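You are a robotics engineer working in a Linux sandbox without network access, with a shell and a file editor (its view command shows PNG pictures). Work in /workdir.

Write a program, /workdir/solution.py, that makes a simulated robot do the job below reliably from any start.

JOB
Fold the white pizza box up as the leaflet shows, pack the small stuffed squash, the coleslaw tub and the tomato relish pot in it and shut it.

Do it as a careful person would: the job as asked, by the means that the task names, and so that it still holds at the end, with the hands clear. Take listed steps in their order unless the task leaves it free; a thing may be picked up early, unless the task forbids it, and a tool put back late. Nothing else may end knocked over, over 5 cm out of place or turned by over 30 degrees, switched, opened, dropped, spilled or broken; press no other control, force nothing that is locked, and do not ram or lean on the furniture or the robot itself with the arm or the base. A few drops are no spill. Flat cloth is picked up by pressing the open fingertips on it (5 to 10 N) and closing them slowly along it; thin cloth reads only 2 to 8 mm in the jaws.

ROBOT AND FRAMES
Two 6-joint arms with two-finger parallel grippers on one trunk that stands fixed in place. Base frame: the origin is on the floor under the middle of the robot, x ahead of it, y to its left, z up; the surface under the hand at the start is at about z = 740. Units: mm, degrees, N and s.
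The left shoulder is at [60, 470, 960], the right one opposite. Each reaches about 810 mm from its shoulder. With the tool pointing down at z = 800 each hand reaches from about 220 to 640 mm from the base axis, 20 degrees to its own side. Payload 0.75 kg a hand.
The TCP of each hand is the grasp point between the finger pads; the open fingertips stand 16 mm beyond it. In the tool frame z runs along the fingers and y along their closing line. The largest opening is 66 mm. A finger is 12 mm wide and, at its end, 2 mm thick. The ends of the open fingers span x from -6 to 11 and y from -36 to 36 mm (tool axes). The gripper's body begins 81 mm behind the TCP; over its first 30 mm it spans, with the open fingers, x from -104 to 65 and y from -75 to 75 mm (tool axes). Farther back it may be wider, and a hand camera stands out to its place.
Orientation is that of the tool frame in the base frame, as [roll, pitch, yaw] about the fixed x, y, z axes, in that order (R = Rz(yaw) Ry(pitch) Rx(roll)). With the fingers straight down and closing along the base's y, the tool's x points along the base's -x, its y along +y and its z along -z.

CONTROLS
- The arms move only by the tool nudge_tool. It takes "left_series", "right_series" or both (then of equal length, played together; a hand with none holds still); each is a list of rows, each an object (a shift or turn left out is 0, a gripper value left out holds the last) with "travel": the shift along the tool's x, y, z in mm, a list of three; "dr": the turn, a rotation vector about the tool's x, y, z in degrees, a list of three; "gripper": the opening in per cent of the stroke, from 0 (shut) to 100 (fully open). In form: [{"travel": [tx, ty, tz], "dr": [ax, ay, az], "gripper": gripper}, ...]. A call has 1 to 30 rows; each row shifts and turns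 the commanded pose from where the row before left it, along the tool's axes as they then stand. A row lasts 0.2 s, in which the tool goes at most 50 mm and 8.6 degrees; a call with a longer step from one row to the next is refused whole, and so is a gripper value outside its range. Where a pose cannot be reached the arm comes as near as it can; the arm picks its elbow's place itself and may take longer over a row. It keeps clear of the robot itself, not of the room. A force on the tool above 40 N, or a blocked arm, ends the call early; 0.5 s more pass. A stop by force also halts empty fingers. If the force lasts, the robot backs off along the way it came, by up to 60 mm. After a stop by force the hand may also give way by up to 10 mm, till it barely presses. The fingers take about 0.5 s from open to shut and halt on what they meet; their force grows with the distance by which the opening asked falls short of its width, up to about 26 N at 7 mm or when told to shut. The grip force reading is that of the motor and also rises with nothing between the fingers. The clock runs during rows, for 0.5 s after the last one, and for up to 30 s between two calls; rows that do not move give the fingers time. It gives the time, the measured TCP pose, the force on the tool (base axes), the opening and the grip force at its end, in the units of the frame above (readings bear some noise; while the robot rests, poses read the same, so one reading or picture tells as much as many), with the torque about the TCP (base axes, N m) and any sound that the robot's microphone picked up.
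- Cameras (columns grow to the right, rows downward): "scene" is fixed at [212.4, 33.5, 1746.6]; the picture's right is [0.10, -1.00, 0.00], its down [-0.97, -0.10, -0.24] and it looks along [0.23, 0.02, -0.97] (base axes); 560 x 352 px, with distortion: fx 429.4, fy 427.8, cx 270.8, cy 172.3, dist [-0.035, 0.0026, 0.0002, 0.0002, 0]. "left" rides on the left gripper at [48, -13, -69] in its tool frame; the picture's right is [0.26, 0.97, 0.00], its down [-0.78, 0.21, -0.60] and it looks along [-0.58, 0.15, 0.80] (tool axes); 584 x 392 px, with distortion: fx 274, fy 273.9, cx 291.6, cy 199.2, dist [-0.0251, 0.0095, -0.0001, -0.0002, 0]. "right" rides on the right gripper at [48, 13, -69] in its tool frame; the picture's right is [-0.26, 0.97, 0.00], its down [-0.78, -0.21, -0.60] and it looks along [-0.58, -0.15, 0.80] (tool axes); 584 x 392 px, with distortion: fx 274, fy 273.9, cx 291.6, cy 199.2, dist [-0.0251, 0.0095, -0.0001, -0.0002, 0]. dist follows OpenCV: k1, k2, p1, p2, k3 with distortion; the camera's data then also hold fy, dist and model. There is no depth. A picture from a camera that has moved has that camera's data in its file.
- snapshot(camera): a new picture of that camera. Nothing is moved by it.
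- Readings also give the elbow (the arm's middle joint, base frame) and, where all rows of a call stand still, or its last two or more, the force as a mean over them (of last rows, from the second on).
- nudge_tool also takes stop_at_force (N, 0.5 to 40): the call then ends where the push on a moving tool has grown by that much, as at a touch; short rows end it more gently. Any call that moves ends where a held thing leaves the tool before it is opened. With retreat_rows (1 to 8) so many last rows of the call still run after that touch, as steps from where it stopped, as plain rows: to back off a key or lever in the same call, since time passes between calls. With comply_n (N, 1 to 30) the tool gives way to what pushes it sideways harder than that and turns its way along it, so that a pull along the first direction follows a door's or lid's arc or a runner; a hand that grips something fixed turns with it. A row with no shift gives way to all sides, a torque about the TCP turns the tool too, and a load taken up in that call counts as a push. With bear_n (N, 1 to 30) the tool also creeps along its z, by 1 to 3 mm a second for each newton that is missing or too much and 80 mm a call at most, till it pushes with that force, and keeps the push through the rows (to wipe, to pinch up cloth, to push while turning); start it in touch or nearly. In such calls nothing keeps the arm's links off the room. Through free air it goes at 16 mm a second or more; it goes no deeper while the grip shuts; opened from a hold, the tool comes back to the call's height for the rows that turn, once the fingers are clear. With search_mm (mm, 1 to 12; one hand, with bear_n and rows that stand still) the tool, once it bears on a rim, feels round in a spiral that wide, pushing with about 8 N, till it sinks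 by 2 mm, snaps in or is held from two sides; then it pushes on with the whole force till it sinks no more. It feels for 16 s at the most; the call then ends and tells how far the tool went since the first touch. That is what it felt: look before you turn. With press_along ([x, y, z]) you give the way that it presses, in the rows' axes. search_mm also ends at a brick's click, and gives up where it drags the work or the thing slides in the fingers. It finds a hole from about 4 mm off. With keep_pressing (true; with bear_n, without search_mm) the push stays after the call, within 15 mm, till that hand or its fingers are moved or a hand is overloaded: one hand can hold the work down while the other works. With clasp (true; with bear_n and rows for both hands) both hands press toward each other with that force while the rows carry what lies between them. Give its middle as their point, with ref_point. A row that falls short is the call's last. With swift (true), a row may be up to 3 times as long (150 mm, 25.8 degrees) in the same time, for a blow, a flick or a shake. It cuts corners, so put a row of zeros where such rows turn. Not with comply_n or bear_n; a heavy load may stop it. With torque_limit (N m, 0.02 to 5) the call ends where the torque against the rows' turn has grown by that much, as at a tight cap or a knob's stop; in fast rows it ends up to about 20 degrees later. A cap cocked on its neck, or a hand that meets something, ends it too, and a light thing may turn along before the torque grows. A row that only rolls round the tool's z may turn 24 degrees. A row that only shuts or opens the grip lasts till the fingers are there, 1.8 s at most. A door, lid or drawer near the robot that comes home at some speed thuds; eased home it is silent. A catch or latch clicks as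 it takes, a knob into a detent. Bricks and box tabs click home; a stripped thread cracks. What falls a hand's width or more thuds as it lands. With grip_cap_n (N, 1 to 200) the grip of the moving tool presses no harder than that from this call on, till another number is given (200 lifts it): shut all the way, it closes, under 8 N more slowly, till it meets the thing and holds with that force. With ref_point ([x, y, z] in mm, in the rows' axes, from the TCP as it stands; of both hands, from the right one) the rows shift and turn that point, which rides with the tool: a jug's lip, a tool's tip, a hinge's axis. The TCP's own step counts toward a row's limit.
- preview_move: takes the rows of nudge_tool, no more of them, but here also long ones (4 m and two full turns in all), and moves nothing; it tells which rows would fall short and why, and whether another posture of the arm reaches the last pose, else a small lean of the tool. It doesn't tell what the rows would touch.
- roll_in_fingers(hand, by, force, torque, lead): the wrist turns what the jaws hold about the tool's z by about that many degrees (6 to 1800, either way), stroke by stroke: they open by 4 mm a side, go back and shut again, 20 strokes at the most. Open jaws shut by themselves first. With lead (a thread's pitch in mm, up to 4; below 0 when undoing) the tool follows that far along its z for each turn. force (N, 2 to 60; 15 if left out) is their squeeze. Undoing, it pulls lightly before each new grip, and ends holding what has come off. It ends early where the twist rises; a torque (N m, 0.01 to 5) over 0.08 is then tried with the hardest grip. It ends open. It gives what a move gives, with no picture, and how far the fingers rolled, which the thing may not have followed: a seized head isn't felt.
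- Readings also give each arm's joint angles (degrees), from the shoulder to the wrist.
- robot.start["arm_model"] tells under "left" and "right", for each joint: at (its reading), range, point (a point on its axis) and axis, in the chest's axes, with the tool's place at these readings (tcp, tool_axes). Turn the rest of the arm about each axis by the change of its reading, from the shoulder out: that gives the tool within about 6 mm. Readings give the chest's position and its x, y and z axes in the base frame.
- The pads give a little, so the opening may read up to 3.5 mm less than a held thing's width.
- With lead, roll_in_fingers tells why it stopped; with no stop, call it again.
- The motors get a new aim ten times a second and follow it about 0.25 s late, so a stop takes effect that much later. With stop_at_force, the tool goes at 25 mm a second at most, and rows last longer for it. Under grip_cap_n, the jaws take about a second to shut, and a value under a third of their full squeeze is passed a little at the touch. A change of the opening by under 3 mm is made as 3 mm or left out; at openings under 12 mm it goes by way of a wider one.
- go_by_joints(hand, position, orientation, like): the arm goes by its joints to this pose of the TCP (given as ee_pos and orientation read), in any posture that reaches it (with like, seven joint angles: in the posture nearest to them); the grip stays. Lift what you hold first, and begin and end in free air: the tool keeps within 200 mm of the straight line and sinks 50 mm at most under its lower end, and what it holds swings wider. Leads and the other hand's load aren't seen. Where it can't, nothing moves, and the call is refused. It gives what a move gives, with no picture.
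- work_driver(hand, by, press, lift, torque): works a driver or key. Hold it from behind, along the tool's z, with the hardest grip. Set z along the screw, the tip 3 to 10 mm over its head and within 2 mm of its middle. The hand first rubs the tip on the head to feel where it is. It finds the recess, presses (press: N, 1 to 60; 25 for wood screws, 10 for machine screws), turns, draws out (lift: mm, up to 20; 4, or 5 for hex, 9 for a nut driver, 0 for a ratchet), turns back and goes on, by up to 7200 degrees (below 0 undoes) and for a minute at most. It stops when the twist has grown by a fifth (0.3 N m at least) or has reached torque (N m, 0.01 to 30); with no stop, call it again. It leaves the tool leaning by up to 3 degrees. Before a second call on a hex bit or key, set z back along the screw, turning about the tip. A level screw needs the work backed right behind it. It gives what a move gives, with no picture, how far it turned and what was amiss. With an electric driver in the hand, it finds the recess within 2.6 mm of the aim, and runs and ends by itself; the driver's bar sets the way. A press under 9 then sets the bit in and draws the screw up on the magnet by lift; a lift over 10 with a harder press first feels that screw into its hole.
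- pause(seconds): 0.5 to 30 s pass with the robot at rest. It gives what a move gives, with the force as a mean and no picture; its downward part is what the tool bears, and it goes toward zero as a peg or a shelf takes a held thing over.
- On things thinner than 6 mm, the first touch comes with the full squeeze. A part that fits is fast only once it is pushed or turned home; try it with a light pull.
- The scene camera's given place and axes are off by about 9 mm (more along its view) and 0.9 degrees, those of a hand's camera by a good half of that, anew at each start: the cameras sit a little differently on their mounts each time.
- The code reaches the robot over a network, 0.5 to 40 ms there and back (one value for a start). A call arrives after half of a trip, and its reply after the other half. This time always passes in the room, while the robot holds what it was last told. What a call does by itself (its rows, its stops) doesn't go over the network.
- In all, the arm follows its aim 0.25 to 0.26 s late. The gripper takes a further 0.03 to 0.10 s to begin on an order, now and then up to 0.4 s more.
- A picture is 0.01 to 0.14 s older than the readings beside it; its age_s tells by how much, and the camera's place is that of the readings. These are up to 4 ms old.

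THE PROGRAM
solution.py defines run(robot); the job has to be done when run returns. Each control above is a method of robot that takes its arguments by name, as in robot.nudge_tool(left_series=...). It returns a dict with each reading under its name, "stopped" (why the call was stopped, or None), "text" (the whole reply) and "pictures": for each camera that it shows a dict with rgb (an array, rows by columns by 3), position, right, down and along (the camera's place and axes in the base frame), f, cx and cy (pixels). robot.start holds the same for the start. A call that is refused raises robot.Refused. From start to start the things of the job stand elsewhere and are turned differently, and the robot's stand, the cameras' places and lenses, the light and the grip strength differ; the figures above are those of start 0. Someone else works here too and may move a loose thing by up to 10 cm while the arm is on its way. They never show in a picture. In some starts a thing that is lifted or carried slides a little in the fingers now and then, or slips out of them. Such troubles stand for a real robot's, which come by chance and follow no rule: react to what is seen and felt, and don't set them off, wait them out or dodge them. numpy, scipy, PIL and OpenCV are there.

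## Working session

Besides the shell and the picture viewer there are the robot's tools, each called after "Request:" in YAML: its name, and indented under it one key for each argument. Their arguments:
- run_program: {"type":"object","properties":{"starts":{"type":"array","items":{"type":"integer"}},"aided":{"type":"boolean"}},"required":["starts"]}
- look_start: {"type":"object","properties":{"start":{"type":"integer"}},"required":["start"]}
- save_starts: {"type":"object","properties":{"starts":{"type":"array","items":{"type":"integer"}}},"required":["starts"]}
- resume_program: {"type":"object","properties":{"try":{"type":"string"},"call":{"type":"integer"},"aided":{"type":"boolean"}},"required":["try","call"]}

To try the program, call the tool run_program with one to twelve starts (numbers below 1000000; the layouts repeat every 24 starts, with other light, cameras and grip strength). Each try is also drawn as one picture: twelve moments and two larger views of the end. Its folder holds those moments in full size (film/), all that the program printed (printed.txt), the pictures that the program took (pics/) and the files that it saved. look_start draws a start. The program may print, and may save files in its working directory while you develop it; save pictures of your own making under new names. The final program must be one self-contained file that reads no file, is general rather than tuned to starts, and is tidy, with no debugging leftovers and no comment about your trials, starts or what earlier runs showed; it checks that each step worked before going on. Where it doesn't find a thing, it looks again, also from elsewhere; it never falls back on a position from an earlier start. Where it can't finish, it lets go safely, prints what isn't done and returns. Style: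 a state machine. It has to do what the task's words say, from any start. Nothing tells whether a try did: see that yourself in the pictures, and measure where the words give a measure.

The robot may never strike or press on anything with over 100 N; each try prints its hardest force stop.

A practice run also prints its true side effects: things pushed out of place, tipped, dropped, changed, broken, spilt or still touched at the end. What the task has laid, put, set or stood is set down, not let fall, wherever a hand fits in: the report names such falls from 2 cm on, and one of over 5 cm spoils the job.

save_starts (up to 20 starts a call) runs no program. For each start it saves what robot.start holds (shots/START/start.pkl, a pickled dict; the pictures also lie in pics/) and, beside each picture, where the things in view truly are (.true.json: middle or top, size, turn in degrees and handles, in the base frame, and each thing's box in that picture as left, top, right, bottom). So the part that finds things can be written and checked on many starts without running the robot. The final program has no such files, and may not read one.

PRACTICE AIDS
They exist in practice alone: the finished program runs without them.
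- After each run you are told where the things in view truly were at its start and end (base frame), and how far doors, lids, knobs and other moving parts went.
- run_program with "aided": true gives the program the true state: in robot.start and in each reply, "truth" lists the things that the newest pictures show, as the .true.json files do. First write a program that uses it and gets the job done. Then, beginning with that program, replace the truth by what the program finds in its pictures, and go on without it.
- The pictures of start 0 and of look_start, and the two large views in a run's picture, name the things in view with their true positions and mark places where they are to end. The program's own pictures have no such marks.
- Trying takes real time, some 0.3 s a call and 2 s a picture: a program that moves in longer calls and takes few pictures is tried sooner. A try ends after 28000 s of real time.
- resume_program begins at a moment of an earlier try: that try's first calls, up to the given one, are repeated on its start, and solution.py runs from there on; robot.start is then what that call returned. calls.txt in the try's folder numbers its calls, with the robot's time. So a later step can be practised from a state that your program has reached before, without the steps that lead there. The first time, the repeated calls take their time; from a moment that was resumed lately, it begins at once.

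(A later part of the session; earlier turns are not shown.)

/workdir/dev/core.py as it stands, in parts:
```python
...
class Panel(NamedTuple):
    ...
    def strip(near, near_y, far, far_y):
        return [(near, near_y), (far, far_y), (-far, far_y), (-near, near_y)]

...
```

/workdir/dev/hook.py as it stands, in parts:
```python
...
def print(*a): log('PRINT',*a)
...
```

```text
truly, at the start (base frame, mm): white pizza box middle [366.0, -7.0, 741.0], turned -167.0 degrees; small stuffed squash middle [273.0, 270.0, 768.0], turned 93.0 degrees; white pizza box inside top [367.0, -9.0, 743.0], turned -167.0 degrees; coleslaw tub middle [393.0, 278.0, 769.0], turned 93.0 degrees; tomato relish pot middle [470.0, 282.0, 765.0], turned 93.0 degrees; white pizza box back wall middle [392.0, -115.0, 741.0], turned to -0.0 degrees (shut 90.0, open 0.0); white pizza box right side middle [244.0, -36.0, 741.0], turned to 0.0 degrees (shut 90.0, open 0.0); white pizza box front wall middle [341.0, 101.0, 741.0], turned to -0.0 degrees (shut 90.0, open 0.0); white pizza box right back ear middle [269.0, -144.0, 741.0], turned to 0.0 degrees (shut 90.0, open 0.0); white pizza box left side middle [489.0, 22.0, 741.0], turned to 0.0 degrees (shut 90.0, open 0.0); white pizza box wall top middle [335.0, 128.0, 741.0], turned to -0.0 degrees (shut 90.0, open 0.0); white pizza box right front ear middle [218.0, 74.0, 741.0], turned to -0.0 degrees (shut 90.0, open 0.0); cherry cheese board middle [348.0, 275.0, 745.0], turned 93.0 degrees; white pizza box left back ear middle [514.0, -86.0, 741.0], turned to 0.0 degrees (shut 90.0, open 0.0); white pizza box inner wall middle [328.0, 155.0, 741.0], turned to -0.0 degrees (shut 90.0, open 0.0); white pizza box lid middle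 [416.0, -219.0, 741.0], turned to 0.0 degrees (shut 90.0, open 0.0)
truly, at the end (base frame, mm): white pizza box middle [388.0, -139.0, 741.0], turned 115.0 degrees; small stuffed squash middle [363.0, -97.0, 761.0], turned 115.0 degrees; white pizza box inside top [386.0, -140.0, 743.0], turned 115.0 degrees; coleslaw tub middle [430.0, -157.0, 762.0], turned -48.0 degrees; tomato relish pot middle [367.0, -190.0, 758.0], turned 59.0 degrees; checked napkin middle [503.0, -705.0, 760.0], its own corners [[595.0, -662.0, 741.0], [556.0, -754.0, 741.0], [517.0, -821.0, 756.0], [404.0, -583.0, 741.0]], 30% lying open; cherry cheese board middle [348.0, 275.0, 745.0], turned 93.0 degrees; white pizza box left back ear middle [345.0, -241.0, 765.0], turned to 92.6 degrees (shut 90.0, open 0.0); white pizza box left side middle [431.0, -231.0, 766.0], turned to 91.2 degrees (shut 90.0, open 0.0); white pizza box back wall middle [310.0, -176.0, 766.0], turned to 90.2 degrees (shut 90.0, open 0.0)
truly, parts that move: white pizza box back wall turns from 90 (shut) to 0 (open) degrees: -0 at the start, -0.7 to 90.6 on the way, 90.2 at the end; white pizza box right side turns from 90 (shut) to 0 (open) degrees: 0 at the start, 0 to 146 on the way, 91.1 at the end; white pizza box front wall turns from 90 (shut) to 0 (open) degrees: -0 at the start, -0.2 to 90.4 on the way, 89.4 at the end; white pizza box right back ear turns from 90 (shut) to 0 (open) degrees: 0 at the start, -22.8 to 170.7 on the way, 96.6 at the end; white pizza box left side turns from 90 (shut) to 0 (open) degrees: 0 at the start, 0 to 148.8 on the way, 91.2 at the end; white pizza box wall top turns from 90 (shut) to 0 (open) degrees: -0 at the start, -0 to 140.8 on the way, 84.3 at the end; white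 pizza box right front ear turns from 90 (shut) to 0 (open) degrees: -0 at the start, -22.5 to 126.8 on the way, 89.6 at the end; white pizza box left back ear turns from 90 (shut) to 0 (open) degrees: 0 at the start, -30.1 to 162.7 on the way, 92.6 at the end

start 138: the program ran to its end; ended at 1070 s after 631 calls; force stops 0; side effects: none; picture: runs/113_start138/film.png
truly, at the start (base frame, mm): white pizza box middle [511.0, -321.0, 741.0], turned -171.0 degrees; small stuffed squash middle [597.0, 101.0, 768.0], turned -54.0 degrees; white pizza box inside top [511.0, -322.0, 743.0], turned -171.0 degrees; coleslaw tub middle [501.0, 30.0, 769.0], turned -54.0 degrees; tomato relish pot middle [439.0, -15.0, 765.0], turned -54.0 degrees; white pizza box right side middle [386.0, -340.0, 741.0], turned to 0.0 degrees (shut 90.0, open 0.0); white pizza box right front ear middle [370.0, -228.0, 741.0], turned to -0.0 degrees (shut 90.0, open 0.0); white pizza box front wall middle [494.0, -211.0, 741.0], turned to -0.0 degrees (shut 90.0, open 0.0); white pizza box right back ear middle [403.0, -449.0, 741.0], turned to 0.0 degrees (shut 90.0, open 0.0); white pizza box back wall middle [528.0, -431.0, 741.0], turned to -0.0 degrees (shut 90.0, open 0.0); white pizza box wall top middle [490.0, -183.0, 741.0], turned to -0.0 degrees (shut 90.0, open 0.0); white pizza box inner wall middle [486.0, -156.0, 741.0], turned to -0.0 degrees (shut 90.0, open 0.0); cherry cheese board middle [537.0, 57.0, 745.0], turned -54.0 degrees; white pizza box left side middle [636.0, -302.0, 741.0], turned to 0.0 degrees (shut 90.0, open 0.0); white pizza box left front ear middle [619.0, -191.0, 741.0], turned to -0.0 degrees (shut 90.0, open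 0.0); white pizza box right lid wing middle [429.0, -556.0, 741.0], turned to 0.0 degrees (shut 90.0, open 0.0)
truly, at the end (base frame, mm): white pizza box middle [403.0, -188.0, 741.0], turned 118.0 degrees; small stuffed squash middle [369.0, -155.0, 761.0], turned 117.0 degrees; white pizza box inside top [402.0, -189.0, 743.0], turned 118.0 degrees; coleslaw tub middle [439.0, -215.0, 762.0], turned 106.0 degrees; tomato relish pot middle [386.0, -243.0, 758.0], turned 104.0 degrees; white pizza box left back ear middle [366.0, -291.0, 765.0], turned to 93.0 degrees (shut 90.0, open 0.0); white pizza box left lid wing middle [448.0, -275.0, 771.0], turned to 88.1 degrees (shut 90.0, open 0.0); white pizza box left side middle [451.0, -277.0, 766.0], turned to 91.2 degrees (shut 90.0, open 0.0); white pizza box back wall middle [327.0, -229.0, 766.0], turned to 89.2 degrees (shut 90.0, open 0.0); white pizza box lid middle [398.0, -190.0, 790.0], turned to 91.2 degrees (shut 90.0, open 0.0)
truly, parts that move: white pizza box right side turns from 90 (shut) to 0 (open) degrees: 0 at the start, 0 to 147.6 on the way, 91.2 at the end; white pizza box right front ear turns from 90 (shut) to 0 (open) degrees: -0 at the start, -27.3 to 126 on the way, 89.6 at the end; white pizza box front wall turns from 90 (shut) to 0 (open) degrees: -0 at the start, -0.2 to 90.5 on the way, 89.5 at the end; white pizza box right back ear turns from 90 (shut) to 0 (open) degrees: 0 at the start, -27.7 to 171.6 on the way, 92.9 at the end; white pizza box back wall turns from 90 (shut) to 0 (open) degrees: -0 at the start, -1.2 to 90.6 on the way, 89.2 at the end; white pizza box wall top turns from 90 (shut) to 0 (open) degrees: -0 at the start, -0.1 to 144.9 on the way, 94.9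 at the end; white pizza box inner wall turns from 90 (shut) to 0 (open) degrees: -0 at the start, -2.6 to 100.9 on the way, 85 at the end; white pizza box left side turns from 90 (shut) to 0 (open) degrees: 0 at the start, 0 to 147 on the way, 91.2 at the end

start 139: the program ran to its end; ended at 2005 s after 1117 calls; force stops 0; side effects: none; picture: runs/113_start139/film.png
truly, at the start (base frame, mm): white pizza box middle [415.0, -232.0, 741.0], turned 174.0 degrees; small stuffed squash middle [536.0, 75.0, 768.0], turned -94.0 degrees; white pizza box inside top [415.0, -233.0, 743.0], turned 174.0 degrees; coleslaw tub middle [416.0, 84.0, 769.0], turned -94.0 degrees; tomato relish pot middle [339.0, 89.0, 765.0], turned -94.0 degrees; cherry cheese board middle [461.0, 81.0, 745.0], turned -94.0 degrees; white pizza box right side middle [290.0, -219.0, 741.0], turned to 0.0 degrees (shut 90.0, open 0.0); white pizza box front wall middle [426.0, -121.0, 741.0], turned to -0.0 degrees (shut 90.0, open 0.0); white pizza box right front ear middle [301.0, -107.0, 741.0], turned to -0.0 degrees (shut 90.0, open 0.0); white pizza box wall top middle [429.0, -93.0, 741.0], turned to -0.0 degrees (shut 90.0, open 0.0); white pizza box inner wall middle [432.0, -66.0, 741.0], turned to -0.0 degrees (shut 90.0, open 0.0); white pizza box back wall middle [404.0, -342.0, 741.0], turned to -0.0 degrees (shut 90.0, open 0.0); white pizza box right back ear middle [279.0, -329.0, 741.0], turned to 0.0 degrees (shut 90.0, open 0.0); white pizza box left side middle [541.0, -244.0, 741.0], turned to 0.0 degrees (shut 90.0, open 0.0); white pizza box left front ear middle [552.0, -132.0, 741.0], turned to -0.0 degrees (shut 90.0, open 0.0);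 white pizza box left back ear middle [530.0, -354.0, 741.0], turned to 0.0 degrees (shut 90.0, open 0.0)
truly, at the end (base frame, mm): white pizza box middle [365.0, -148.0, 741.0], turned 123.0 degrees; small stuffed squash middle [331.0, -117.0, 761.0], turned 122.0 degrees; white pizza box inside top [364.0, -149.0, 743.0], turned 123.0 degrees; coleslaw tub middle [406.0, -174.0, 762.0], turned 61.0 degrees; tomato relish pot middle [352.0, -202.0, 758.0], turned 76.0 degrees; white pizza box left back ear middle [338.0, -253.0, 765.0], turned to 95.7 degrees (shut 90.0, open 0.0); white pizza box left lid wing middle [416.0, -231.0, 772.0], turned to 88.1 degrees (shut 90.0, open 0.0); white pizza box left side middle [420.0, -232.0, 766.0], turned to 91.1 degrees (shut 90.0, open 0.0); white pizza box back wall middle [292.0, -195.0, 766.0], turned to 88.5 degrees (shut 90.0, open 0.0); white pizza box lid middle [360.0, -151.0, 791.0], turned to 91.2 degrees (shut 90.0, open 0.0)
truly, parts that move: white pizza box right side turns from 90 (shut) to 0 (open) degrees: 0 at the start, 0 to 148.2 on the way, 91 at the end; white pizza box front wall turns from 90 (shut) to 0 (open) degrees: -0 at the start, -0.2 to 90.7 on the way, 89.5 at the end; white pizza box right front ear turns from 90 (shut) to 0 (open) degrees: -0 at the start, -27.9 to 132.8 on the way, 89.8 at the end; white pizza box wall top turns from 90 (shut) to 0 (open) degrees: -0 at the start, -0 to 149.4 on the way, 82.9 at the end; white pizza box inner wall turns from 90 (shut) to 0 (open) degrees: -0 at the start, -2.6 to 104.2 on the way, 96.2 at the end; white pizza box back wall turns from 90 (shut) to 0 (open) degrees: -0 at the start, -0.6 to 90.7 on the way, 88.5 at the end; white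 pizza box right back ear turns from 90 (shut) to 0 (open) degrees: 0 at the start, -28.3 to 170.8 on the way, 97.6 at the end; white pizza box left side turns from 90 (shut) to 0 (open) degrees: 0 at the start, 0 to 146.7 on the way, 91.1 at the end

start 140: the program ran to its end; ended at 1076 s after 655 calls; force stops 0; side effects: none; picture: runs/113_start140/film.png
truly, at the start (base frame, mm): white pizza box middle [437.0, -44.0, 741.0], turned 169.0 degrees; small stuffed squash middle [580.0, 238.0, 768.0], turned -88.0 degrees; white pizza box inside top [436.0, -46.0, 743.0], turned 169.0 degrees; coleslaw tub middle [460.0, 233.0, 769.0], turned -88.0 degrees; tomato relish pot middle [383.0, 230.0, 765.0], turned -88.0 degrees; white pizza box right back ear middle [292.0, -129.0, 741.0], turned to 0.0 degrees (shut 90.0, open 0.0); white pizza box right side middle [313.0, -20.0, 741.0], turned to -0.0 degrees (shut 90.0, open 0.0); white pizza box right front ear middle [334.0, 90.0, 741.0], turned to -0.0 degrees (shut 90.0, open 0.0); cherry cheese board middle [505.0, 235.0, 745.0], turned -88.0 degrees; white pizza box inner wall middle [468.0, 119.0, 741.0], turned to -0.0 degrees (shut 90.0, open 0.0); white pizza box wall top middle [463.0, 92.0, 741.0], turned to -0.0 degrees (shut 90.0, open 0.0); white pizza box right lid wing middle [281.0, -239.0, 741.0], turned to 0.0 degrees (shut 90.0, open 0.0); white pizza box back wall middle [415.0, -154.0, 741.0], turned to -0.0 degrees (shut 90.0, open 0.0); white pizza box front wall middle [458.0, 65.0, 741.0], turned to -0.0 degrees (shut 90.0, open 0.0); white pizza box lid middle [395.0, -258.0, 741.0], turned to -0.0 degrees (shut 90.0, open 0.0); white pizza box left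 back ear middle [539.0, -177.0, 741.0], turned to 0.0 degrees (shut 90.0, open 0.0)
truly, at the end (base frame, mm): white pizza box middle [421.0, -128.0, 741.0], turned 122.0 degrees; small stuffed squash middle [392.0, -93.0, 761.0], turned 122.0 degrees; white pizza box inside top [420.0, -129.0, 743.0], turned 122.0 degrees; coleslaw tub middle [466.0, -149.0, 762.0], turned 176.0 degrees; tomato relish pot middle [406.0, -183.0, 758.0], turned 156.0 degrees; white pizza box left back ear middle [389.0, -234.0, 765.0], turned to 92.1 degrees (shut 90.0, open 0.0); cherry cheese board middle [505.0, 235.0, 745.0], turned -88.0 degrees; checked napkin middle [653.0, -704.0, 760.0], its own corners [[745.0, -662.0, 741.0], [706.0, -754.0, 741.0], [667.0, -821.0, 756.0], [554.0, -582.0, 741.0]], 31% lying open; white pizza box left side middle [474.0, -214.0, 766.0], turned to 91.2 degrees (shut 90.0, open 0.0)
truly, parts that move: white pizza box right back ear turns from 90 (shut) to 0 (open) degrees: 0 at the start, -27.4 to 172 on the way, 92.1 at the end; white pizza box right side turns from 90 (shut) to 0 (open) degrees: -0 at the start, -0 to 147.6 on the way, 90.9 at the end; white pizza box right front ear turns from 90 (shut) to 0 (open) degrees: -0 at the start, -27 to 127.2 on the way, 89.6 at the end; white pizza box inner wall turns from 90 (shut) to 0 (open) degrees: -0 at the start, -2.4 to 107.8 on the way, 85.5 at the end; white pizza box wall top turns from 90 (shut) to 0 (open) degrees: -0 at the start, -0 to 136.1 on the way, 93.7 at the end; white pizza box right lid wing turns from 90 (shut) to 0 (open) degrees: 0 at the start, 0 to 92.2 on the way, 88 at the end; white pizza box back wall turns from 90 (shut) to 0 (open) degrees: -0 at the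 start, -0.5 to 90.8 on the way, 89.1 at the end; white pizza box front wall turns from 90 (shut) to 0 (open) degrees: -0 at the start, -0.2 to 90.5 on the way, 89.4 at the end

start 141: the program ran to its end; ended at 1144 s after 693 calls; force stops 4, the hardest at 40 N; side effects: none; picture: runs/113_start141/film.png
truly, at the start (base frame, mm): white pizza box middle [404.0, -35.0, 741.0], turned -174.0 degrees; small stuffed squash middle [460.0, 242.0, 768.0], turned 96.0 degrees; white pizza box inside top [404.0, -37.0, 743.0], turned -174.0 degrees; coleslaw tub middle [579.0, 255.0, 769.0], turned 96.0 degrees; tomato relish pot middle [656.0, 263.0, 765.0], turned 96.0 degrees; cherry cheese board middle [535.0, 250.0, 745.0], turned 96.0 degrees; white pizza box right side middle [279.0, -49.0, 741.0], turned to 0.0 degrees (shut 90.0, open 0.0); white pizza box inner wall middle [387.0, 130.0, 741.0], turned to -0.0 degrees (shut 90.0, open 0.0); white pizza box right back ear middle [290.0, -159.0, 741.0], turned to 0.0 degrees (shut 90.0, open 0.0); white pizza box wall top middle [390.0, 103.0, 741.0], turned to -0.0 degrees (shut 90.0, open 0.0); white pizza box right front ear middle [267.0, 63.0, 741.0], turned to -0.0 degrees (shut 90.0, open 0.0); white pizza box front wall middle [393.0, 75.0, 741.0], turned to -0.0 degrees (shut 90.0, open 0.0); white pizza box left front ear middle [518.0, 90.0, 741.0], turned to -0.0 degrees (shut 90.0, open 0.0); white pizza box back wall middle [416.0, -146.0, 741.0], turned to -0.0 degrees (shut 90.0, open 0.0); white pizza box right lid wing middle [312.0, -267.0, 741.0], turned to 0.0 degrees (shut 90.0, open 0.0); white pizza box lid middle [427.0, -251.0, 741.0], turned to 0.0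 degrees (shut 90.0, open 0.0)
truly, at the end (base frame, mm): white pizza box middle [388.0, -129.0, 741.0], turned 126.0 degrees; small stuffed squash middle [358.0, -96.0, 761.0], turned 125.0 degrees; white pizza box inside top [386.0, -130.0, 743.0], turned 126.0 degrees; coleslaw tub middle [432.0, -147.0, 762.0], turned 15.0 degrees; tomato relish pot middle [378.0, -185.0, 758.0], turned 32.0 degrees; checked napkin middle [553.0, -704.0, 760.0], its own corners [[645.0, -662.0, 741.0], [606.0, -754.0, 741.0], [567.0, -821.0, 756.0], [454.0, -583.0, 741.0]], 30% lying open; white pizza box left back ear middle [366.0, -236.0, 765.0], turned to 95.3 degrees (shut 90.0, open 0.0); white pizza box left side middle [447.0, -211.0, 766.0], turned to 91.1 degrees (shut 90.0, open 0.0); white pizza box back wall middle [318.0, -180.0, 766.0], turned to 89.9 degrees (shut 90.0, open 0.0); cherry cheese board middle [535.0, 250.0, 745.0], turned 96.0 degrees
truly, parts that move: white pizza box right side turns from 90 (shut) to 0 (open) degrees: 0 at the start, 0 to 146.7 on the way, 90.1 at the end; white pizza box inner wall turns from 90 (shut) to 0 (open) degrees: -0 at the start, -2.6 to 100.2 on the way, 96 at the end; white pizza box right back ear turns from 90 (shut) to 0 (open) degrees: 0 at the start, -25 to 171.9 on the way, 98.2 at the end; white pizza box wall top turns from 90 (shut) to 0 (open) degrees: -0 at the start, -0.1 to 145.7 on the way, 83.1 at the end; white pizza box right front ear turns from 90 (shut) to 0 (open) degrees: -0 at the start, -24.7 to 106.9 on the way, 89.6 at the end; white pizza box front wall turns from 90 (shut) to 0 (open) degrees: -0 at the start, -0.2 to 90.8 on the way, 89.5 at the end; white pizza box left front ear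 turns from 90 (shut) to 0 (open) degrees: -0 at the start, -8.9 to 125.8 on the way, 89.9 at the end; white pizza box back wall turns from 90 (shut) to 0 (open) degrees: -0 at the start, -0.5 to 91.3 on the way, 89.9 at the end

start 142: the program ran to its end; ended at 1446 s after 864 calls; force stops 2, the hardest at 43 N; side effects: none; picture: runs/113_start142/film.png
truly, at the start (base frame, mm): white pizza box middle [312.0, -291.0, 741.0], turned 178.0 degrees; small stuffed squash middle [462.0, 81.0, 768.0], turned -65.0 degrees; white pizza box inside top [311.0, -293.0, 743.0], turned 178.0 degrees; coleslaw tub middle [353.0, 31.0, 769.0], turned -65.0 degrees; tomato relish pot middle [283.0, -1.0, 765.0], turned -65.0 degrees; white pizza box inner wall middle [318.0, -125.0, 741.0], turned to -0.0 degrees (shut 90.0, open 0.0); cherry cheese board middle [394.0, 50.0, 745.0], turned -65.0 degrees; white pizza box wall top middle [317.0, -152.0, 741.0], turned to -0.0 degrees (shut 90.0, open 0.0); white pizza box left back ear middle [433.0, -407.0, 741.0], turned to 0.0 degrees (shut 90.0, open 0.0); white pizza box back wall middle [308.0, -403.0, 741.0], turned to -0.0 degrees (shut 90.0, open 0.0); white pizza box front wall middle [316.0, -180.0, 741.0], turned to -0.0 degrees (shut 90.0, open 0.0); white pizza box left lid wing middle [420.0, -516.0, 741.0], turned to 0.0 degrees (shut 90.0, open 0.0); white pizza box left side middle [438.0, -296.0, 741.0], turned to 0.0 degrees (shut 90.0, open 0.0); white pizza box right front ear middle [190.0, -175.0, 741.0], turned to -0.0 degrees (shut 90.0, open 0.0); white pizza box lid middle [304.0, -509.0, 741.0], turned to 0.0 degrees (shut 90.0, open 0.0); pizza box leaflet middle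 [615.0, -340.0, 873.0], turned -87.0 degrees
truly, at the end (base frame, mm): white pizza box middle [340.0, -210.0, 741.0], turned 107.0 degrees; small stuffed squash middle [318.0, -172.0, 761.0], turned 106.0 degrees; white pizza box inside top [338.0, -211.0, 743.0], turned 107.0 degrees; coleslaw tub middle [376.0, -242.0, 762.0], turned 69.0 degrees; tomato relish pot middle [314.0, -262.0, 758.0], turned -166.0 degrees; white pizza box left lid wing middle [366.0, -304.0, 770.0], turned to 88.1 degrees (shut 90.0, open 0.0); white pizza box left side middle [369.0, -307.0, 766.0], turned to 91.3 degrees (shut 90.0, open 0.0); white pizza box left back ear middle [282.0, -305.0, 765.0], turned to 90.4 degrees (shut 90.0, open 0.0); pizza box leaflet middle [615.0, -340.0, 873.0], turned -87.0 degrees; white pizza box lid middle [334.0, -212.0, 789.0], turned to 92.0 degrees (shut 90.0, open 0.0); white pizza box back wall middle [256.0, -236.0, 766.0], turned to 89.2 degrees (shut 90.0, open 0.0); checked napkin middle [503.0, -854.0, 760.0], its own corners [[595.0, -812.0, 741.0], [556.0, -904.0, 741.0], [517.0, -971.0, 756.0], [399.0, -733.0, 741.0]], 31% lying open; white pizza box wall top middle [419.0, -186.0, 790.0], turned to 93.8 degrees (shut 90.0, open 0.0); white pizza box lid flap middle [408.0, -189.0, 767.0], turned to 100.5 degrees (shut 90.0, open 0.0); white pizza box inner wall middle [416.0, -187.0, 766.0], turned to 85.3 degrees (shut 90.0, open 0.0); white pizza box front wall middle [422.0, -185.0, 766.0], turned to 89.4 degrees (shut 90.0, open 0.0)
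truly, parts that move: white pizza box inner wall turns from 90 (shut) to 0 (open) degrees: -0 at the start, -2.9 to 110 on the way, 85.3 at the end; white pizza box wall top turns from 90 (shut) to 0 (open) degrees: -0 at the start, -0.1 to 145.4 on the way, 93.8 at the end; white pizza box left back ear turns from 90 (shut) to 0 (open) degrees: 0 at the start, -23.7 to 169 on the way, 90.4 at the end; white pizza box back wall turns from 90 (shut) to 0 (open) degrees: -0 at the start, -0.7 to 90.5 on the way, 89.2 at the end; white pizza box front wall turns from 90 (shut) to 0 (open) degrees: -0 at the start, -0.2 to 90.5 on the way, 89.4 at the end; white pizza box left lid wing turns from 90 (shut) to 0 (open) degrees: 0 at the start, 0 to 94.2 on the way, 88.1 at the end; white pizza box left side turns from 90 (shut) to 0 (open) degrees: 0 at the start, 0 to 146.2 on the way, 91.3 at the end; white pizza box right front ear turns from 90 (shut) to 0 (open) degrees: -0 at the start, -22.5 to 121.8 on the way, 89.6 at the end
```

```bash
cd /workdir; cp -r src src_113; python3 sum.py 113 139 142 2>&1 | cut -c1-3000; for k in 127 132 133 134 135 136 137 138 140 141; do echo $k $(grep -c FAILED runs/113_start$k/out.txt) $(grep PRINT runs/113_start$k/out.txt | grep -v "folded, packed" | cut -c7-70 | tr '\n' '|'); done
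```

```text
139  SURVEY|0  SIDES|18 fs 17|33 fs 39|48 fs Sh 73|62 fs Sh 76|76 fs 87|90 >S422,-205,-18 ns 15|116 ns 35|132 ns 73|147 ns 88|162  EARS|162 Orb|173 Orb|184 Orb|195 >S394,-253,13 Orb|215  ROLL|215 wt 16|231 wt 16 28|247 wt 28 48|260 wt 48 83 83|278  FRONT|278 fw 16|293 fw 29|308  FRONT|308 fw Sh 48  FRONT|326 >S376,-175,11 ? Loc  FRONT|347  FRONT|347 fw 49  FRONT|368 >S388,-187,12 Loc  FRONT|387  FRONT|387 fw Sh 49  FRONT|406 >S374,-173,12 ? Loc  FRONT|429  FRONT|429 fw ? 49  FRONT|450 >S369,-182,13 ? Loc  FRONT|483  FRONT|483 fw Sh 49  FRONT|502 >S365,-175,14 ? Loc  FRONT|535  FRONT|535 fw Sh 49  FRONT|553 >S361,-166,15 ? Loc  FRONT|584  FRONT|584 fw 52  FRONT|604 >S355,-165,17 Loc  FRONT|622  FRONT|622 fw ? ? 28[est 52]  FRONT|645 >S402,-192,9 28[est 52] 29[est 52] Loc!23 ? fw=29[est 53]  FRONT|667  FRONT|667 fw ? 50  FRONT|688 >S393,-189,9 Loc!23  FRONT|705  FRONT|705 fw 50  FRONT|726 >S389,-191,10 49 Loc  FRONT|744  FRONT|744 fw 50  FRONT|765 >S382,-176,11 >S374,-174,12 Loc <click, click>  EARS|816 Sec|827 Sec|838  FLAPS|838 fl 22|855 fl Sh 57|869 fl 101|884 >S483,-113,-18 fwg 20|908 fwg 52|926 nw 20|943 nw 54|961  LID|961 >S367,-132,-9 Rai|1013  PACK|1013 re:.00(5,-2) co:.00(4,-4) sq:.70(-3,-8) Pac re:.15(4,1)|1028 Pac co:.14(2,-3) ? "the right arm does not reach there"|1039 >S361,-87,-10 Pac sq:.69(-3,-3)|1063  LID|1065 >S370,-148,-59 Cla 32 32 81 81|1105  LID|1105 Pre 91  HANDS|1116 "PRINT The box is folded, packed and shut" 
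  END call 1117 t 2005 cpu 105 ns=91 fs=91 nfe=90 ffe=90 nbe=98 fbe=96 fw=90 wt=83 iw=96 bw=88 l=91 nw=88 fwg=88 fl=100
142  SURVEY|0  SIDES|16 fs!16 14|32 >D318,-265,-2 S40 fs!18 35|55 fs!20 73|70 fs!20 87|84 >D399,-396,-3 ns!9 17|108 ns!10 S43 "a move fell short"|116 ns!3 35|131 ns!3 72|146 ns!2 86|161  EARS|161 >S368,-381,-13 >S306,-300,7 Orb|188 Orb!22|199 >S366,-260,-13 >S381,-244,-2 Orb!15|227 >S369,-231,-14 Orb!15|246  ROLL|246 >S351,-277,4 wt 15 15|274 wt 25|289 wt 25 42|304 wt 42 78 78|322  FRONT|322 fw 18|338 fw 25|353  FRONT|353 fw 49  FRONT|374 >S372,-246,-6 nfe=83[est 73] Loc ? nfe=83[est 73] ?  FRONT|410  FRONT|410 fw 50 ? Sh 49  FRONT|430 >S329,-196,5 ? Loc  FRONT|452  FRONT|452 fw ? 49  FRONT|473 Loc Sh Sh <click, click>  EARS|503 Sec|513 Sec|523  FLAPS|523 fl 8|539 fl 41|553 fl 72|567 fl 101|582 >S340,-425,16 nw ? 19|608 nw 19 19 44|624 fwg ? 21|639 fwg ? 50|654  LID|654 >S299,-166,6 Rai bw=87[est 49]|703  PACK|703 re:.58(265,-29) co:.48(545,255) sq:.83(-6,7) re:.45(61,39) co:.00(-8,4) re:.41(114,185) re:.40(8,180) re:.00(-8,4) >S314,-134,17 wt=92[est 82] Pac!10 re:.10(-7,1) wt=92[est 82]|737 >S329,-154,17 wt=92[est 82] ? wt=92[est 81] Pac co:.25(-7,4) wt=92[est 81]|763 >S319,-132,18 wt=92[est 81] >S306,-135,7 wt=92[est 81] >S296,-138,7 ? wt=93[est 81] ? wt=93[est 81] Pac!21 sq:.99(-11,5) wt=93[est 81]|807 re:.49(202,152) co:.49(552,388) sq:.21(179,220)  LID|809 >S329,-200,-73 ? wt=93[est 81] Cla!14 wt=94[est 81] 30 wt=94[est 81] 30 wt=94[est 81] 83[est 93]|852  LID|852 Pre wt=94[est 81] 83[est 92] 92  HANDS|863 "PRINT The box is folded, packed and shut" 
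  END call 864 t 1446 cpu 84 ns=91 fs=91 nfe=90 ffe=90 nbe=90 fbe=90 fw=89 wt=94 iw=85 bw=89 l=92 nw=88 fwg=88 fl=100
127 4
132 2 pack: the relish pot is not quite where it was|
133 2
134 1 pack: the squash did not stay in the fingers|
135 1
136 1 raise sides: the card did not come up|
137 2 pack: the coleslaw tub is not where it was|
138 3
140 2
141 7 survey: the box is not to be seen from above|survey: the box is not to be seen from above|survey: the box is not to be seen from above|tuck lid: the box was not where it had been|
```

```bash
cd /workdir && cat seg.sh; ./seg.sh 113_start139 322 348 230; echo ......; ./seg.sh 113_start139 378 388 230; echo ......;  ./seg.sh 113_start139 785 816 230
```

```text
#!/bin/bash
# seg.sh RUN_startK from_call to_call
awk -v a=$2 -v b=$3 '/^== /{n=$4} /^   [0-9]+ /{n=$1} n>=a && n<=b' runs/$1/out.txt | sed 's/<carry_out//; s/carry_out/co/g' | cut -c1-${4:-230}
   322 bend:1652 r e [-2.9 0.6 -0.1] tip [-11.0 65.6 2.7] F [-1.6 1.0 24.0] op 27.1/4 nfe=89 ffe=91 wt=56 iw=-2 box 410,-253 12
  STOP stopped in row 2 (right hand): the held thing left the tool; the commanded pose is now the measured one
   323 bend:1652 r e [0.0 0.0 0.0] tip [-11.2 65.6 3.0] F [-1.6 -1.1 5.3] op 23.4/3 fw=85 wt=48 box 410,-253 12
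   324 straighten:1638 r e [-3.2 -2.7 -0.2] tip [-11.7 65.4 2.9] F [-4.3 -2.8 23.2] op 66.0/1 nfe=79 ffe=78 fw=48 wt=66 box 411,-256 12
   325 withdraw:1363 r e [-0.8 -3.3 -4.6] tip [-11.7 59.6 117.2] F [0.8 -0.3 -2.3] op 65.6/0 box 413,-254 12
  LOOK 70 right 71 0.91 blur 1.4 moved [0.7 -4.4] -0.1 err [-1.1 -1.2] -0.9 rise 0.9 [-0.4 -0.0] ns 85(81)~2.5 fs 78(79)~0.9 nfe 77(79)~5.0 ffe 78(78)~1.0 fw 49(48)~0.6 wt 65(66)~2.9 iw 1(-0)~3.4 0.9s
== lock_front call 326 t 480 cpu 26 angles ns=85 fs=78 nfe=77 ffe=78 nbe=68 fbe=65 fw=49 wt=65
 CARRY Slide [107.3 40.0 28.0] [412.2 -255.4] 11 -> [376.2 -175.4] 11
   327 travel:442<approach r e [-0.8 -0.1 -1.9] tip [106.0 37.1 86.1] F [-4.4 -1.7 0.5] op 65.6/0 box 413,-254 12
  LOOK 71 right 30 0.71 blur 1.1 moved [0.0 0.5] -0.6 err [-1.1 -0.7] -1.5 rise 0.6 [-0.0 0.3] nfe 80(79)~0.7 iw 1(-0)~2.6 0.6s
   329 home_in:420<carry r e [-0.7 0.1 -0.1] tip [106.4 36.7 61.9] F [-1.6 -0.1 0.7] op 23.8/0 box 413,-254 12
   330 carry:1105<g r e [1.9 1.7 3.3] tip [109.2 38.2 31.3] F [0.8 -0.5 1.2] op 23.8/0 box 413,-254 12
   331 carry:1106<g r e [-0.3 1.9 2.6] tip [107.0 38.5 30.6] F [0.6 1.3 11.4] op 3.1/22 fs=83 ffe=80 fw=47 box 413,-254 12
   332 carry:1108<g r e [0.5 0.3 2.1] tip [102.8 38.9 31.1] F [-4.7 -3.2 1.8] op 2.0/22 fs=91 ffe=88 box 383,-176 13
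   333 withdraw:1363<carry r e [-0.1 -0.2 -1.9] tip [102.0 38.3 86.1] F [2.1 1.0 -1.9] op 65.8/0 fs=86 ffe=84 box 383,-176 13
  LOOK 72 right FAILED box 383,-176 13
   335 travel:442<find r e [-2.1 0.6 1.5] tip [-81.2 -135.4 171.4] F [4.1 2.0 0.7] op 65.8/0 box 383,-176 13
  LOOK 73 right 128 0.78 blur 1.0 moved [6.9 -2.4] 0.9 err [0.3 -0.4] -1.0 rise 2.0 [-0.2 0.5] nfe 80(79)~2.4 iw -1(-0)~2.5 0.4s
 STEP Lock {'x': -10, 'finger': 1} margin 29 at [383.4 -176.3] 12 cpu 2.1
   337 travel:442<approach r e [-2.6 0.7 -3.6] tip [-10.0 123.7 111.4] F [-4.7 -4.7 0.8] op 65.8/0 box 383,-176 13
  LOOK 74 right 65 0.91 blur 1.8 moved [0.2 0.9] 0.2 err [0.5 0.5] -0.8 rise -0.7 [0.0 -0.2] 0.1s
   339 home_in:420<push_up r e [2.7 -2.9 -4.6] tip [-5.4 117.9 65.9] F [4.3 4.5 -0.7] op 47.8/0 box 383,-176 13
   340 home_in:424<push_up r e [-0.7 -0.5 -5.1] tip [-8.4 120.3 65.5] F [3.2 3.9 -2.3] op 47.8/0 box 383,-176 13
   341 home_in:424<push_up r e [-0.8 0.9 -2.7] tip [-8.6 121.6 67.7] F [3.2 3.4 -2.4] op 47.8/0 box 383,-176 13
   342 push_up:1784 r e [-1.3 -3.0 1.3] tip [-10.6 70.6 59.3] F [3.3 4.6 0.2] op 47.8/0 nfe=96 ffe=88 fw=65 wt=95 iw=2 box 390,-206 13
   343 push_up:1786 r e [-1.6 -5.1 2.6] tip [-11.3 63.2 55.2] F [2.3 3.6 1.4] op 37.4/3 ns=85 nfe=105 ffe=96 fw=73 box 393,-218 13
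   344 push_up:1787 r e [-1.6 -2.6 2.9] tip [-11.2 63.7 55.0] F [3.0 6.1 8.9] op 37.3/2 box 393,-219 13
   345 push_up:1789 r e [-0.7 -2.3 3.5] tip [-10.8 63.6 54.5] F [4.2 5.7 12.0] op 37.1/2 box 397,-235 13
   346 withdraw:1363<give_up r e [-1.8 -0.7 5.6] tip [-13.9 116.2 120.3] F [1.3 1.7 -2.4] op 66.0/0 nfe=84 ffe=84 fw=49 wt=84 box 400,-245 12
  LOOK 75 right 41 0.91 blur 2.3 moved [-0.4 -18.7] 0.1 err [-2.0 3.2] 0.3 rise -0.4 [-0.0 0.1] ns 91(86)~2.2 fs 85(86)~1.1 nfe 80(84)~6.0 ffe 80(84)~6.0 fw 53(49)~1.5 wt 77(84)~3.6 iw 5(2)~3.8 1.0s
== raise_front call 347 t 514 cpu 29 angles ns=91 fs=85 nfe=80 ffe=80 nbe=66 fbe=66 fw=53 wt=77 iw=5
== set_front call 347 t 514 cpu 29 angles ns=91 fs=85 nfe=80 ffe=80 nbe=66 fbe=66 fw=53 wt=77 iw=5
 STEP WallStroke {'crease': 'fw', 'finger': 1, 'middle': array([-10.0, 86.6, 2.8])} margin 61 at [397.4 -242.3] 12 cpu 0.0
   348 travel:442<approach r e [-0.4 0.0 2.6] tip [-13.1 66.5 106.9] F [3.8 3.6 -1.1] op 66.0/0 box 400,-245 12
  LOOK 76 right 71 0.95 blur 1.7 moved [0.9 -2.1] -0.4 err [-1.1 1.1] -0.1 rise 1.1 [0.2 0.1] ns 91(86)~2.2 nfe 80(84)~6.0 ffe 80(84)~6.0 wt 78(84)~2.4 iw 5(2)~2.8 0.4s
......
   379 home_in:420<push_up r e [2.1 -1.4 -3.5] tip [-6.5 115.5 66.8] F [-2.5 -2.3 0.6] op 48.0/0 box 389,-187 13
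   380 home_in:424<push_up r e [-0.6 2.6 1.7] tip [-9.1 119.6 72.0] F [0.1 -0.1 -2.9] op 48.0/0 box 389,-187 13
   381 home_in:424<push_up r e [-0.1 -3.8 -2.1] tip [-8.6 113.2 68.2] F [5.5 7.0 -1.3] op 48.0/0 box 389,-187 13
   382 push_up:1784 r e [0.2 -4.0 0.0] tip [-10.5 71.1 58.2] F [4.8 4.5 1.7] op 48.0/0 nfe=87 ffe=90 fw=62 wt=98 iw=2 box 398,-222 13
   383 push_up:1786 r e [-1.1 -4.5 1.6] tip [-10.7 66.5 54.1] F [1.6 3.5 2.1] op 36.6/2 nfe=94 ffe=96 fw=70 box 400,-235 13
   384 push_up:1787 r e [-1.4 -3.8 1.9] tip [-10.6 66.3 53.9] F [3.7 6.5 9.5] op 36.4/2 box 400,-237 13
   385 push_up:1789 r e [-2.0 -7.1 2.6] tip [-11.1 66.6 53.5] F [5.1 6.6 9.4] op 36.1/2 fs=88 box 404,-257 13
   386 withdraw:1363<give_up r e [-0.3 -2.4 -0.6] tip [-8.7 116.5 114.3] F [0.7 0.6 -1.7] op 65.8/0 fs=86 nfe=85 ffe=84 fw=49 wt=84 box 406,-266 13
  LOOK 82 right 37 0.93 blur 2.3 moved [-2.2 -21.8] 0.2 err [-1.9 1.9] -0.5 rise -0.2 [0.0 0.2] ns 89(88)~2.1 fs 85(86)~1.1 nfe 80(85)~6.0 ffe 80(84)~6.0 fw 53(49)~1.5 wt 77(84)~3.7 iw 5(2)~3.7 0.9s
== raise_front call 387 t 601 cpu 33 angles ns=89 fs=85 nfe=80 ffe=80 nbe=68 fbe=66 fw=53 wt=77 iw=5
== set_front call 387 t 601 cpu 33 angles ns=89 fs=85 nfe=80 ffe=80 nbe=68 fbe=66 fw=53 wt=77 iw=5
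 STEP WallStroke {'crease': 'fw', 'finger': 1, 'middle': array([-10.0, 86.6, 2.8])} margin 62 at [403.8 -264.6] 12 cpu 0.0
   388 travel:442<approach r e [-2.0 -3.8 3.6] tip [-13.6 61.6 107.7] F [4.0 2.8 -1.3] op 65.8/0 box 406,-266 13
  LOOK 83 right 74 0.95 blur 2.3 moved [1.1 -1.2] -0.2 err [-0.8 0.6] -0.8 rise 1.0 [0.1 0.1] nfe 80(85)~6.0 ffe 80(84)~6.0 wt 78(84)~2.4 iw 5(2)~2.8 0.4s
......
   785 home_in:424<push_up r e [-0.6 2.6 2.2] tip [-8.9 118.5 72.4] F [-3.1 -3.7 -0.3] op 47.6/0 box 372,-174 12
   786 home_in:424<push_up r e [-0.8 -0.1 -2.4] tip [-9.2 115.8 67.9] F [5.1 6.6 -1.1] op 47.6/0 box 372,-174 12
   787 push_up:1784 r e [1.1 -1.3 -1.9] tip [-9.0 68.3 56.1] F [2.7 4.9 0.8] op 47.6/0 nfe=93 ffe=94 fw=65 wt=97 iw=4 box 379,-205 12
   788 push_up:1786 r e [1.5 -6.5 -2.1] tip [-10.5 62.5 50.7] F [2.5 3.1 0.9] op 37.4/5 ns=90 fs=90 nfe=101 ffe=101 fw=75 iw=6 box 383,-222 11
   789 push_up:1787 r e [1.2 -4.3 -1.5] tip [-9.4 62.9 50.7] F [5.2 5.5 7.9] op 37.4/4 box 383,-223 12
   790 roll_over:1802 r e [1.4 -1.7 7.2] tip [-9.1 62.0 49.2] F [1.5 4.0 19.8] op 37.4/4 wt=94 iw=12 box 383,-223 12
   791 free_ears:1813 r e [-2.6 -2.1 -1.3] tip [-9.4 60.9 49.5] F [2.4 3.7 6.4] op 37.2/4 nfe=97 ffe=94 fw=76 iw=10 box 381,-232 12
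   792 free_ears:1819 r e [-2.1 -2.2 -0.3] tip [-9.8 60.7 49.6] F [-1.0 0.2 11.3] op 40.9/0 nfe=95 ffe=91 box 382,-234 12
   793 free_ears:1820 r e [-1.1 -0.8 -0.2] tip [-9.3 60.8 49.3] F [-2.7 0.3 17.0] op 31.4/0 ffe=90 iw=12 box 382,-232 12
   794 free_ears:1824 r e [-0.8 -3.4 0.0] tip [-8.2 85.8 50.3] F [-4.8 5.5 21.7] op 32.3/1 nfe=89 fw=83 wt=98 iw=1 box 382,-232 12
   795 free_ears:1824 r e [2.1 -7.2 0.2] tip [-8.0 85.4 50.4] F [-5.4 2.2 24.3] op 20.8/0 box 386,-239 12
   796 free_ears:1827 r e [1.8 -8.9 0.3] tip [-8.2 84.2 50.5] F [0.7 1.4 11.7] op 21.8/1 wt=96 iw=8 box 386,-239 12
   797 step_off:1835<free_ears r e [4.6 -2.9 -0.2] tip [-8.1 61.4 46.7] F [-1.3 -0.5 8.7] op 20.4/0 iw=12 box 389,-241 12
   798 step_off:1837<free_ears r e [5.4 -6.7 -1.2] tip [-7.5 59.4 45.6] F [-2.5 -0.3 6.0] op 47.8/0 fw=85 wt=94 iw=14 box 389,-243 12
   799 step_off:1838<free_ears r e [6.6 -10.9 -3.6] tip [-8.0 60.7 43.4] F [-5.0 -6.0 10.9] op 49.4/3 iw=18 box 390,-242 12
   800 step_off:1839<free_ears r e [5.9 -6.4 -2.6] tip [-8.0 59.9 44.1] F [4.9 2.7 4.7] op 36.0/0 iw=15 box 389,-237 12
   801 roll_over:1802 r e [2.3 -1.0 -0.5] tip [-8.9 60.5 41.4] F [6.4 3.5 10.0] op 35.9/0 iw=22 box 387,-239 12
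   802 roll_over:1802 r e [1.2 -1.5 1.1] tip [-9.0 60.3 37.8] F [5.6 2.7 10.6] op 35.9/0 fw=87 iw=31 box 386,-239 12
   803 roll_over:1802 r e [-0.8 0.8 -1.6] tip [-10.3 63.4 28.9] F [4.6 -0.2 6.4] op 33.5/1 wt=98 iw=45 box 385,-238 12
   804 roll_over:1802 r e [-2.9 -1.1 -1.4] tip [-11.8 59.1 22.5] F [2.2 -1.6 6.0] op 29.8/1 fw=88 iw=46 box 383,-232 12
   805 roll_over:1802 r e [-3.6 0.3 -4.7] tip [-11.8 64.4 14.1] F [0.7 -0.9 7.1] op 23.8/2 iw=60 box 382,-230 12
   806 roll_over:1802 r e [-3.4 -0.2 -4.0] tip [-12.0 65.3 13.9] F [-1.2 -2.7 4.7] op 22.7/20 iw=62 box 382,-228 12
   807 seat:1848 r e [-1.2 4.7 -0.8] tip [-11.6 87.3 19.7] F [-0.2 -1.2 0.3] op 22.7/19 box 382,-217 12 z743 t1
   808 seat:1848 r e [-3.0 8.0 1.3] tip [-11.6 87.7 21.6] F [2.2 2.2 1.3] op 19.9/20 wt=91 iw=70 box 380,-216 12 z742 t1
   809 seat:1848 r e [-2.0 8.3 2.5] tip [-10.3 88.1 22.8] F [3.0 3.2 2.8] op 17.9/22 wt=86 iw=77 box 380,-217 12
   810 seat:1848 r e [-1.4 8.2 3.0] tip [-10.5 88.4 23.2] F [3.6 3.1 3.2] op 16.4/22 wt=81 iw=86 box 381,-218 12
   811 seat:1848 r e [-1.6 7.7 1.8] tip [-10.3 87.8 21.9] F [2.3 3.0 2.5] op 12.2/22 fw=90 wt=70 iw=104 box 381,-220 12
   heard: click, click
   812 seat:1848 r e [-1.6 5.7 -0.1] tip [-10.8 87.2 19.8] F [2.9 2.7 -0.6] op 8.9/22 wt=81 iw=99 box 382,-223 12
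   813 seat:1851 r e [-1.0 5.8 6.7] tip [-10.0 87.5 19.6] F [-7.0 -4.7 15.1] op 8.8/22 box 382,-223 12
   814 seat:1855 r e [-1.9 5.7 -0.5] tip [-10.9 97.1 19.2] F [-0.0 0.9 -1.9] op 29.8/0 iw=97 box 382,-223 12
   815 withdraw:1363 r e [-4.4 5.2 -1.7] tip [-13.5 103.4 108.5] F [3.1 2.2 -0.9] op 65.8/0 box 382,-223 12
  LOOK 153 right 37 0.75 blur 1.9 moved [-0.1 -5.7] 0.1 err [-0.5 -0.3] -0.7 rise 0.4 [-0.2 0.1] 0.2s
== square_ears call 816 t 1491 cpu 77 angles ns=89 fs=89 nfe=89 ffe=89 nbe=67 fbe=64 fw=91 wt=83 iw=97
 STEP SecondOrbit {'corner': (-1, -1), 'finger': 1} margin 58 at [381.6 -223.4] 11 cpu 0.0
```

```bash
cd /workdir/dev && cat > pu.py <<'EOF'
# table of Lock attempts
import sys,glob,re
N='ns fs nfe ffe fw wt iw'.split()
for d in sorted(sum((glob.glob('../runs/%s_start*'%r) for r in sys.argv[1:]),[])):
    A=dict.fromkeys(N,0); cur=None
    def flush():
        if cur: print(d[8:].replace('start',''),*cur)
    for l in open(d+'/out.txt'):
        if l.startswith(' STEP Lock'): flush(); cur=[l.split("'finger': ")[1][:2].strip('}').rjust(2),' '.join('%d'%A[n] for n in N)]; last=''
        m=re.match(r'   \d+ (\w+):(\d+)(<\w+)? r e (\[.*?\]) tip \[(.*?)\] F \[(.*?)\] op (\S+)',l)
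        if m:
            for n,v in re.findall(r' (\w+)=(-?\d+)',l):
                if n in A: A[n]=int(v)
            if cur and m.group(1)=='push_up': t=m.group(5).split(); cur.append('| %.0f,%.1f %d %d %d'%(float(t[1]),float(t[2]),A['fw'],A['wt'],A['iw']))
            elif cur and m.group(1) in('free_ears','seat') and last!=m.group(1): cur.append(m.group(1)[:4].upper()); last=m.group(1)
            elif cur and m.group(3)=='<give_up': cur.append('GIVEUP')
        if l.startswith('== '): flush(); cur=None
EOF
python3 pu.py 112 113
```

```text
112_120  1 74 86 74 84 49 63 -1 | 67,58.4 77 88 1 | 57,52.4 86 90 1 | 55,49.9 90 90 1 FREE SEAT
112_121  1 79 80 79 80 50 65 -1 | 62,59.7 72 91 2 | 59,53.9 81 91 2 | 52,49.0 89 91 2 FREE SEAT
112_122  1 77 87 76 84 46 61 -1 | 76,59.4 70 91 2 | 65,51.3 80 97 4 | 65,50.5 80 97 4 FREE SEAT
112_123  1 77 77 77 76 49 61 -1 | 65,60.3 74 88 2 | 55,53.7 84 88 2 | 54,52.4 86 90 2 | 60,49.7 80 95 8 FREE SEAT
112_124  1 78 86 77 83 46 62 -2 | 66,55.9 77 91 2 | 56,48.8 86 95 3 | 56,48.7 86 95 3 FREE SEAT
112_125  1 79 79 77 77 49 62 -2 | 63,58.0 74 89 2 | 53,51.9 84 91 2 | 52,49.7 86 92 2 FREE SEAT
112_126  1 79 77 77 77 49 61 0 | 72,60.8 69 90 2 | 58,53.9 83 90 2 | 56,51.8 86 92 2 | 62,50.7 79 96 7 FREE SEAT
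112_127  1 77 86 76 83 46 65 -2 | 66,58.9 68 93 2 | 58,54.0 78 93 2 | 56,52.8 80 95 2 | 57,51.0 78 97 5 FREE SEAT
112_128  1 78 79 70 79 50 62 -2 | 67,58.3 75 90 2 | 60,51.7 82 94 2 | 57,48.9 86 94 2 FREE SEAT
112_129  1 80 80 80 80 51 64 -1 | 65,60.7 70 91 2 | 62,55.5 78 91 2 | 62,55.4 78 91 2 | 62,55.0 78 91 2 GIVEUP
112_129  1 85 86 83 84 51 66 -1 | 66,58.4 70 95 2 | 64,52.6 78 96 2 | 62,50.7 78 98 2 FREE SEAT
112_130  1 77 80 78 79 51 62 -2 | 67,56.4 80 88 2 | 61,50.3 86 92 2 | 59,48.0 89 92 3 FREE SEAT
112_131  1 77 78 78 78 49 62 -2 | 76,59.2 69 92 2 | 64,52.1 82 94 2 | 60,49.3 86 94 2 FREE SEAT
113_127  1 79 86 79 84 50 65 -2 | 59,57.1 75 92 2 | 54,50.4 78 97 5 | 55,50.4 78 97 5 FREE SEAT
113_132  1 80 81 80 80 50 61 -2 | 69,60.7 70 90 2 | 61,53.8 81 90 2 | 56,50.4 86 93 2 FREE SEAT
113_133  1 77 87 78 86 48 65 -2 | 66,58.2 72 92 2 | 57,50.1 83 96 2 | 56,48.5 83 96 5 FREE SEAT
113_134  1 78 78 77 77 48 64 -2 | 69,59.7 70 91 2 | 62,54.1 80 92 2 | 58,51.1 85 92 2 | 64,50.2 77 97 7 FREE SEAT
113_135  1 86 76 83 76 46 63 -2 | 69,59.1 74 90 2 | 55,50.6 86 95 3 | 55,50.4 86 95 3 FREE SEAT
113_136  1 75 76 74 76 47 62 -2 | 71,61.1 69 90 2 | 59,53.6 82 92 2 | 55,50.9 86 93 2 FREE SEAT
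113_137  1 77 77 76 76 48 60 -1 | 64,59.7 71 89 2 | 51,52.4 85 89 2 | 51,51.9 85 91 2 | 53,48.7 85 96 5 FREE SEAT
113_138  1 78 86 78 83 47 63 -2 | 70,57.7 69 93 2 | 61,50.5 79 98 2 | 61,49.6 79 98 5 FREE SEAT
113_139  1 81 86 79 84 47 66 -2 | 71,59.3 65 95 2 | 63,55.2 73 95 2 | 64,55.0 73 95 2 | 64,54.5 73 95 2 GIVEUP
113_139  1 87 86 85 84 49 69 0 | 71,58.2 62 98 2 | 66,54.1 70 98 2 | 66,53.9 70 98 2 | 67,53.5 70 98 2 GIVEUP
113_139  1 87 86 85 84 49 72 0 | 68,60.3 60 98 2 | 60,56.8 68 98 2 | 59,56.3 68 100 0 | 54,57.0 72 100 0 GIVEUP
113_139  1 87 88 85 84 49 73 0 | 72,56.4 63 98 2 | 61,50.8 75 98 2 | 61,50.2 75 98 4 FREE GIVEUP
113_139  1 88 86 85 84 49 66 -1 | 73,57.6 62 98 2 | 64,51.6 74 98 2 | 64,51.3 74 98 4 | 63,50.6 74 98 6 FREE GIVEUP
113_139  1 88 86 85 84 48 67 1 | 71,57.8 62 97 4 | 64,51.6 75 97 4 | 64,50.7 75 97 6 FREE GIVEUP
113_139  1 88 87 85 84 52 74 4 | 65,59.7 62 96 4 | 60,57.1 68 96 4 | 60,56.8 68 96 4 | 57,56.8 72 98 1 GIVEUP
113_139  1 85 87 76 79 28 80 1 | 60,61.0 62 97 4 | 58,57.4 65 99 4 | 58,57.2 65 100 3 | 62,55.5 61 104 3 GIVEUP
113_139  1 86 86 85 84 50 67 0 | 70,58.3 61 97 4 | 67,53.8 70 97 4 | 66,53.9 70 97 4 | 67,53.3 70 97 4 GIVEUP
113_139  1 88 86 85 84 50 77 4 | 68,61.1 59 96 4 | 58,57.4 67 96 4 | 57,57.0 67 96 4 | 53,57.0 71 100 4 GIVEUP
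113_139  1 88 86 84 84 50 67 2 | 68,56.1 65 97 4 | 62,50.7 75 97 6 | 63,50.7 75 97 6 FREE SEAT
113_140  1 77 76 76 75 48 61 -1 | 72,58.5 72 90 2 | 57,50.6 86 92 2 | 56,49.6 88 92 2 FREE SEAT
113_141  1 78 79 75 76 44 63 -2 | 70,58.2 72 91 2 | 53,49.9 88 91 2 | 53,49.4 88 92 2 FREE SEAT
113_142  1 86 77 83 77 47 63 -1 | 77,61.5 67 90 2 | 65,55.4 79 92 2 | 63,52.0 81 95 2 | 67,51.0 77 97 6 FREE GIVEUP
113_142  1 84 86 82 84 50 63 4 | 72,59.8 64 92 6 | 68,55.3 73 92 6 | 67,54.8 73 92 6 | 69,54.5 73 92 6 GIVEUP
113_142  1 84 84 82 82 50 63 3 | 73,58.2 66 92 6 | 67,52.6 77 92 6 | 63,50.2 80 94 6 FREE SEAT
```

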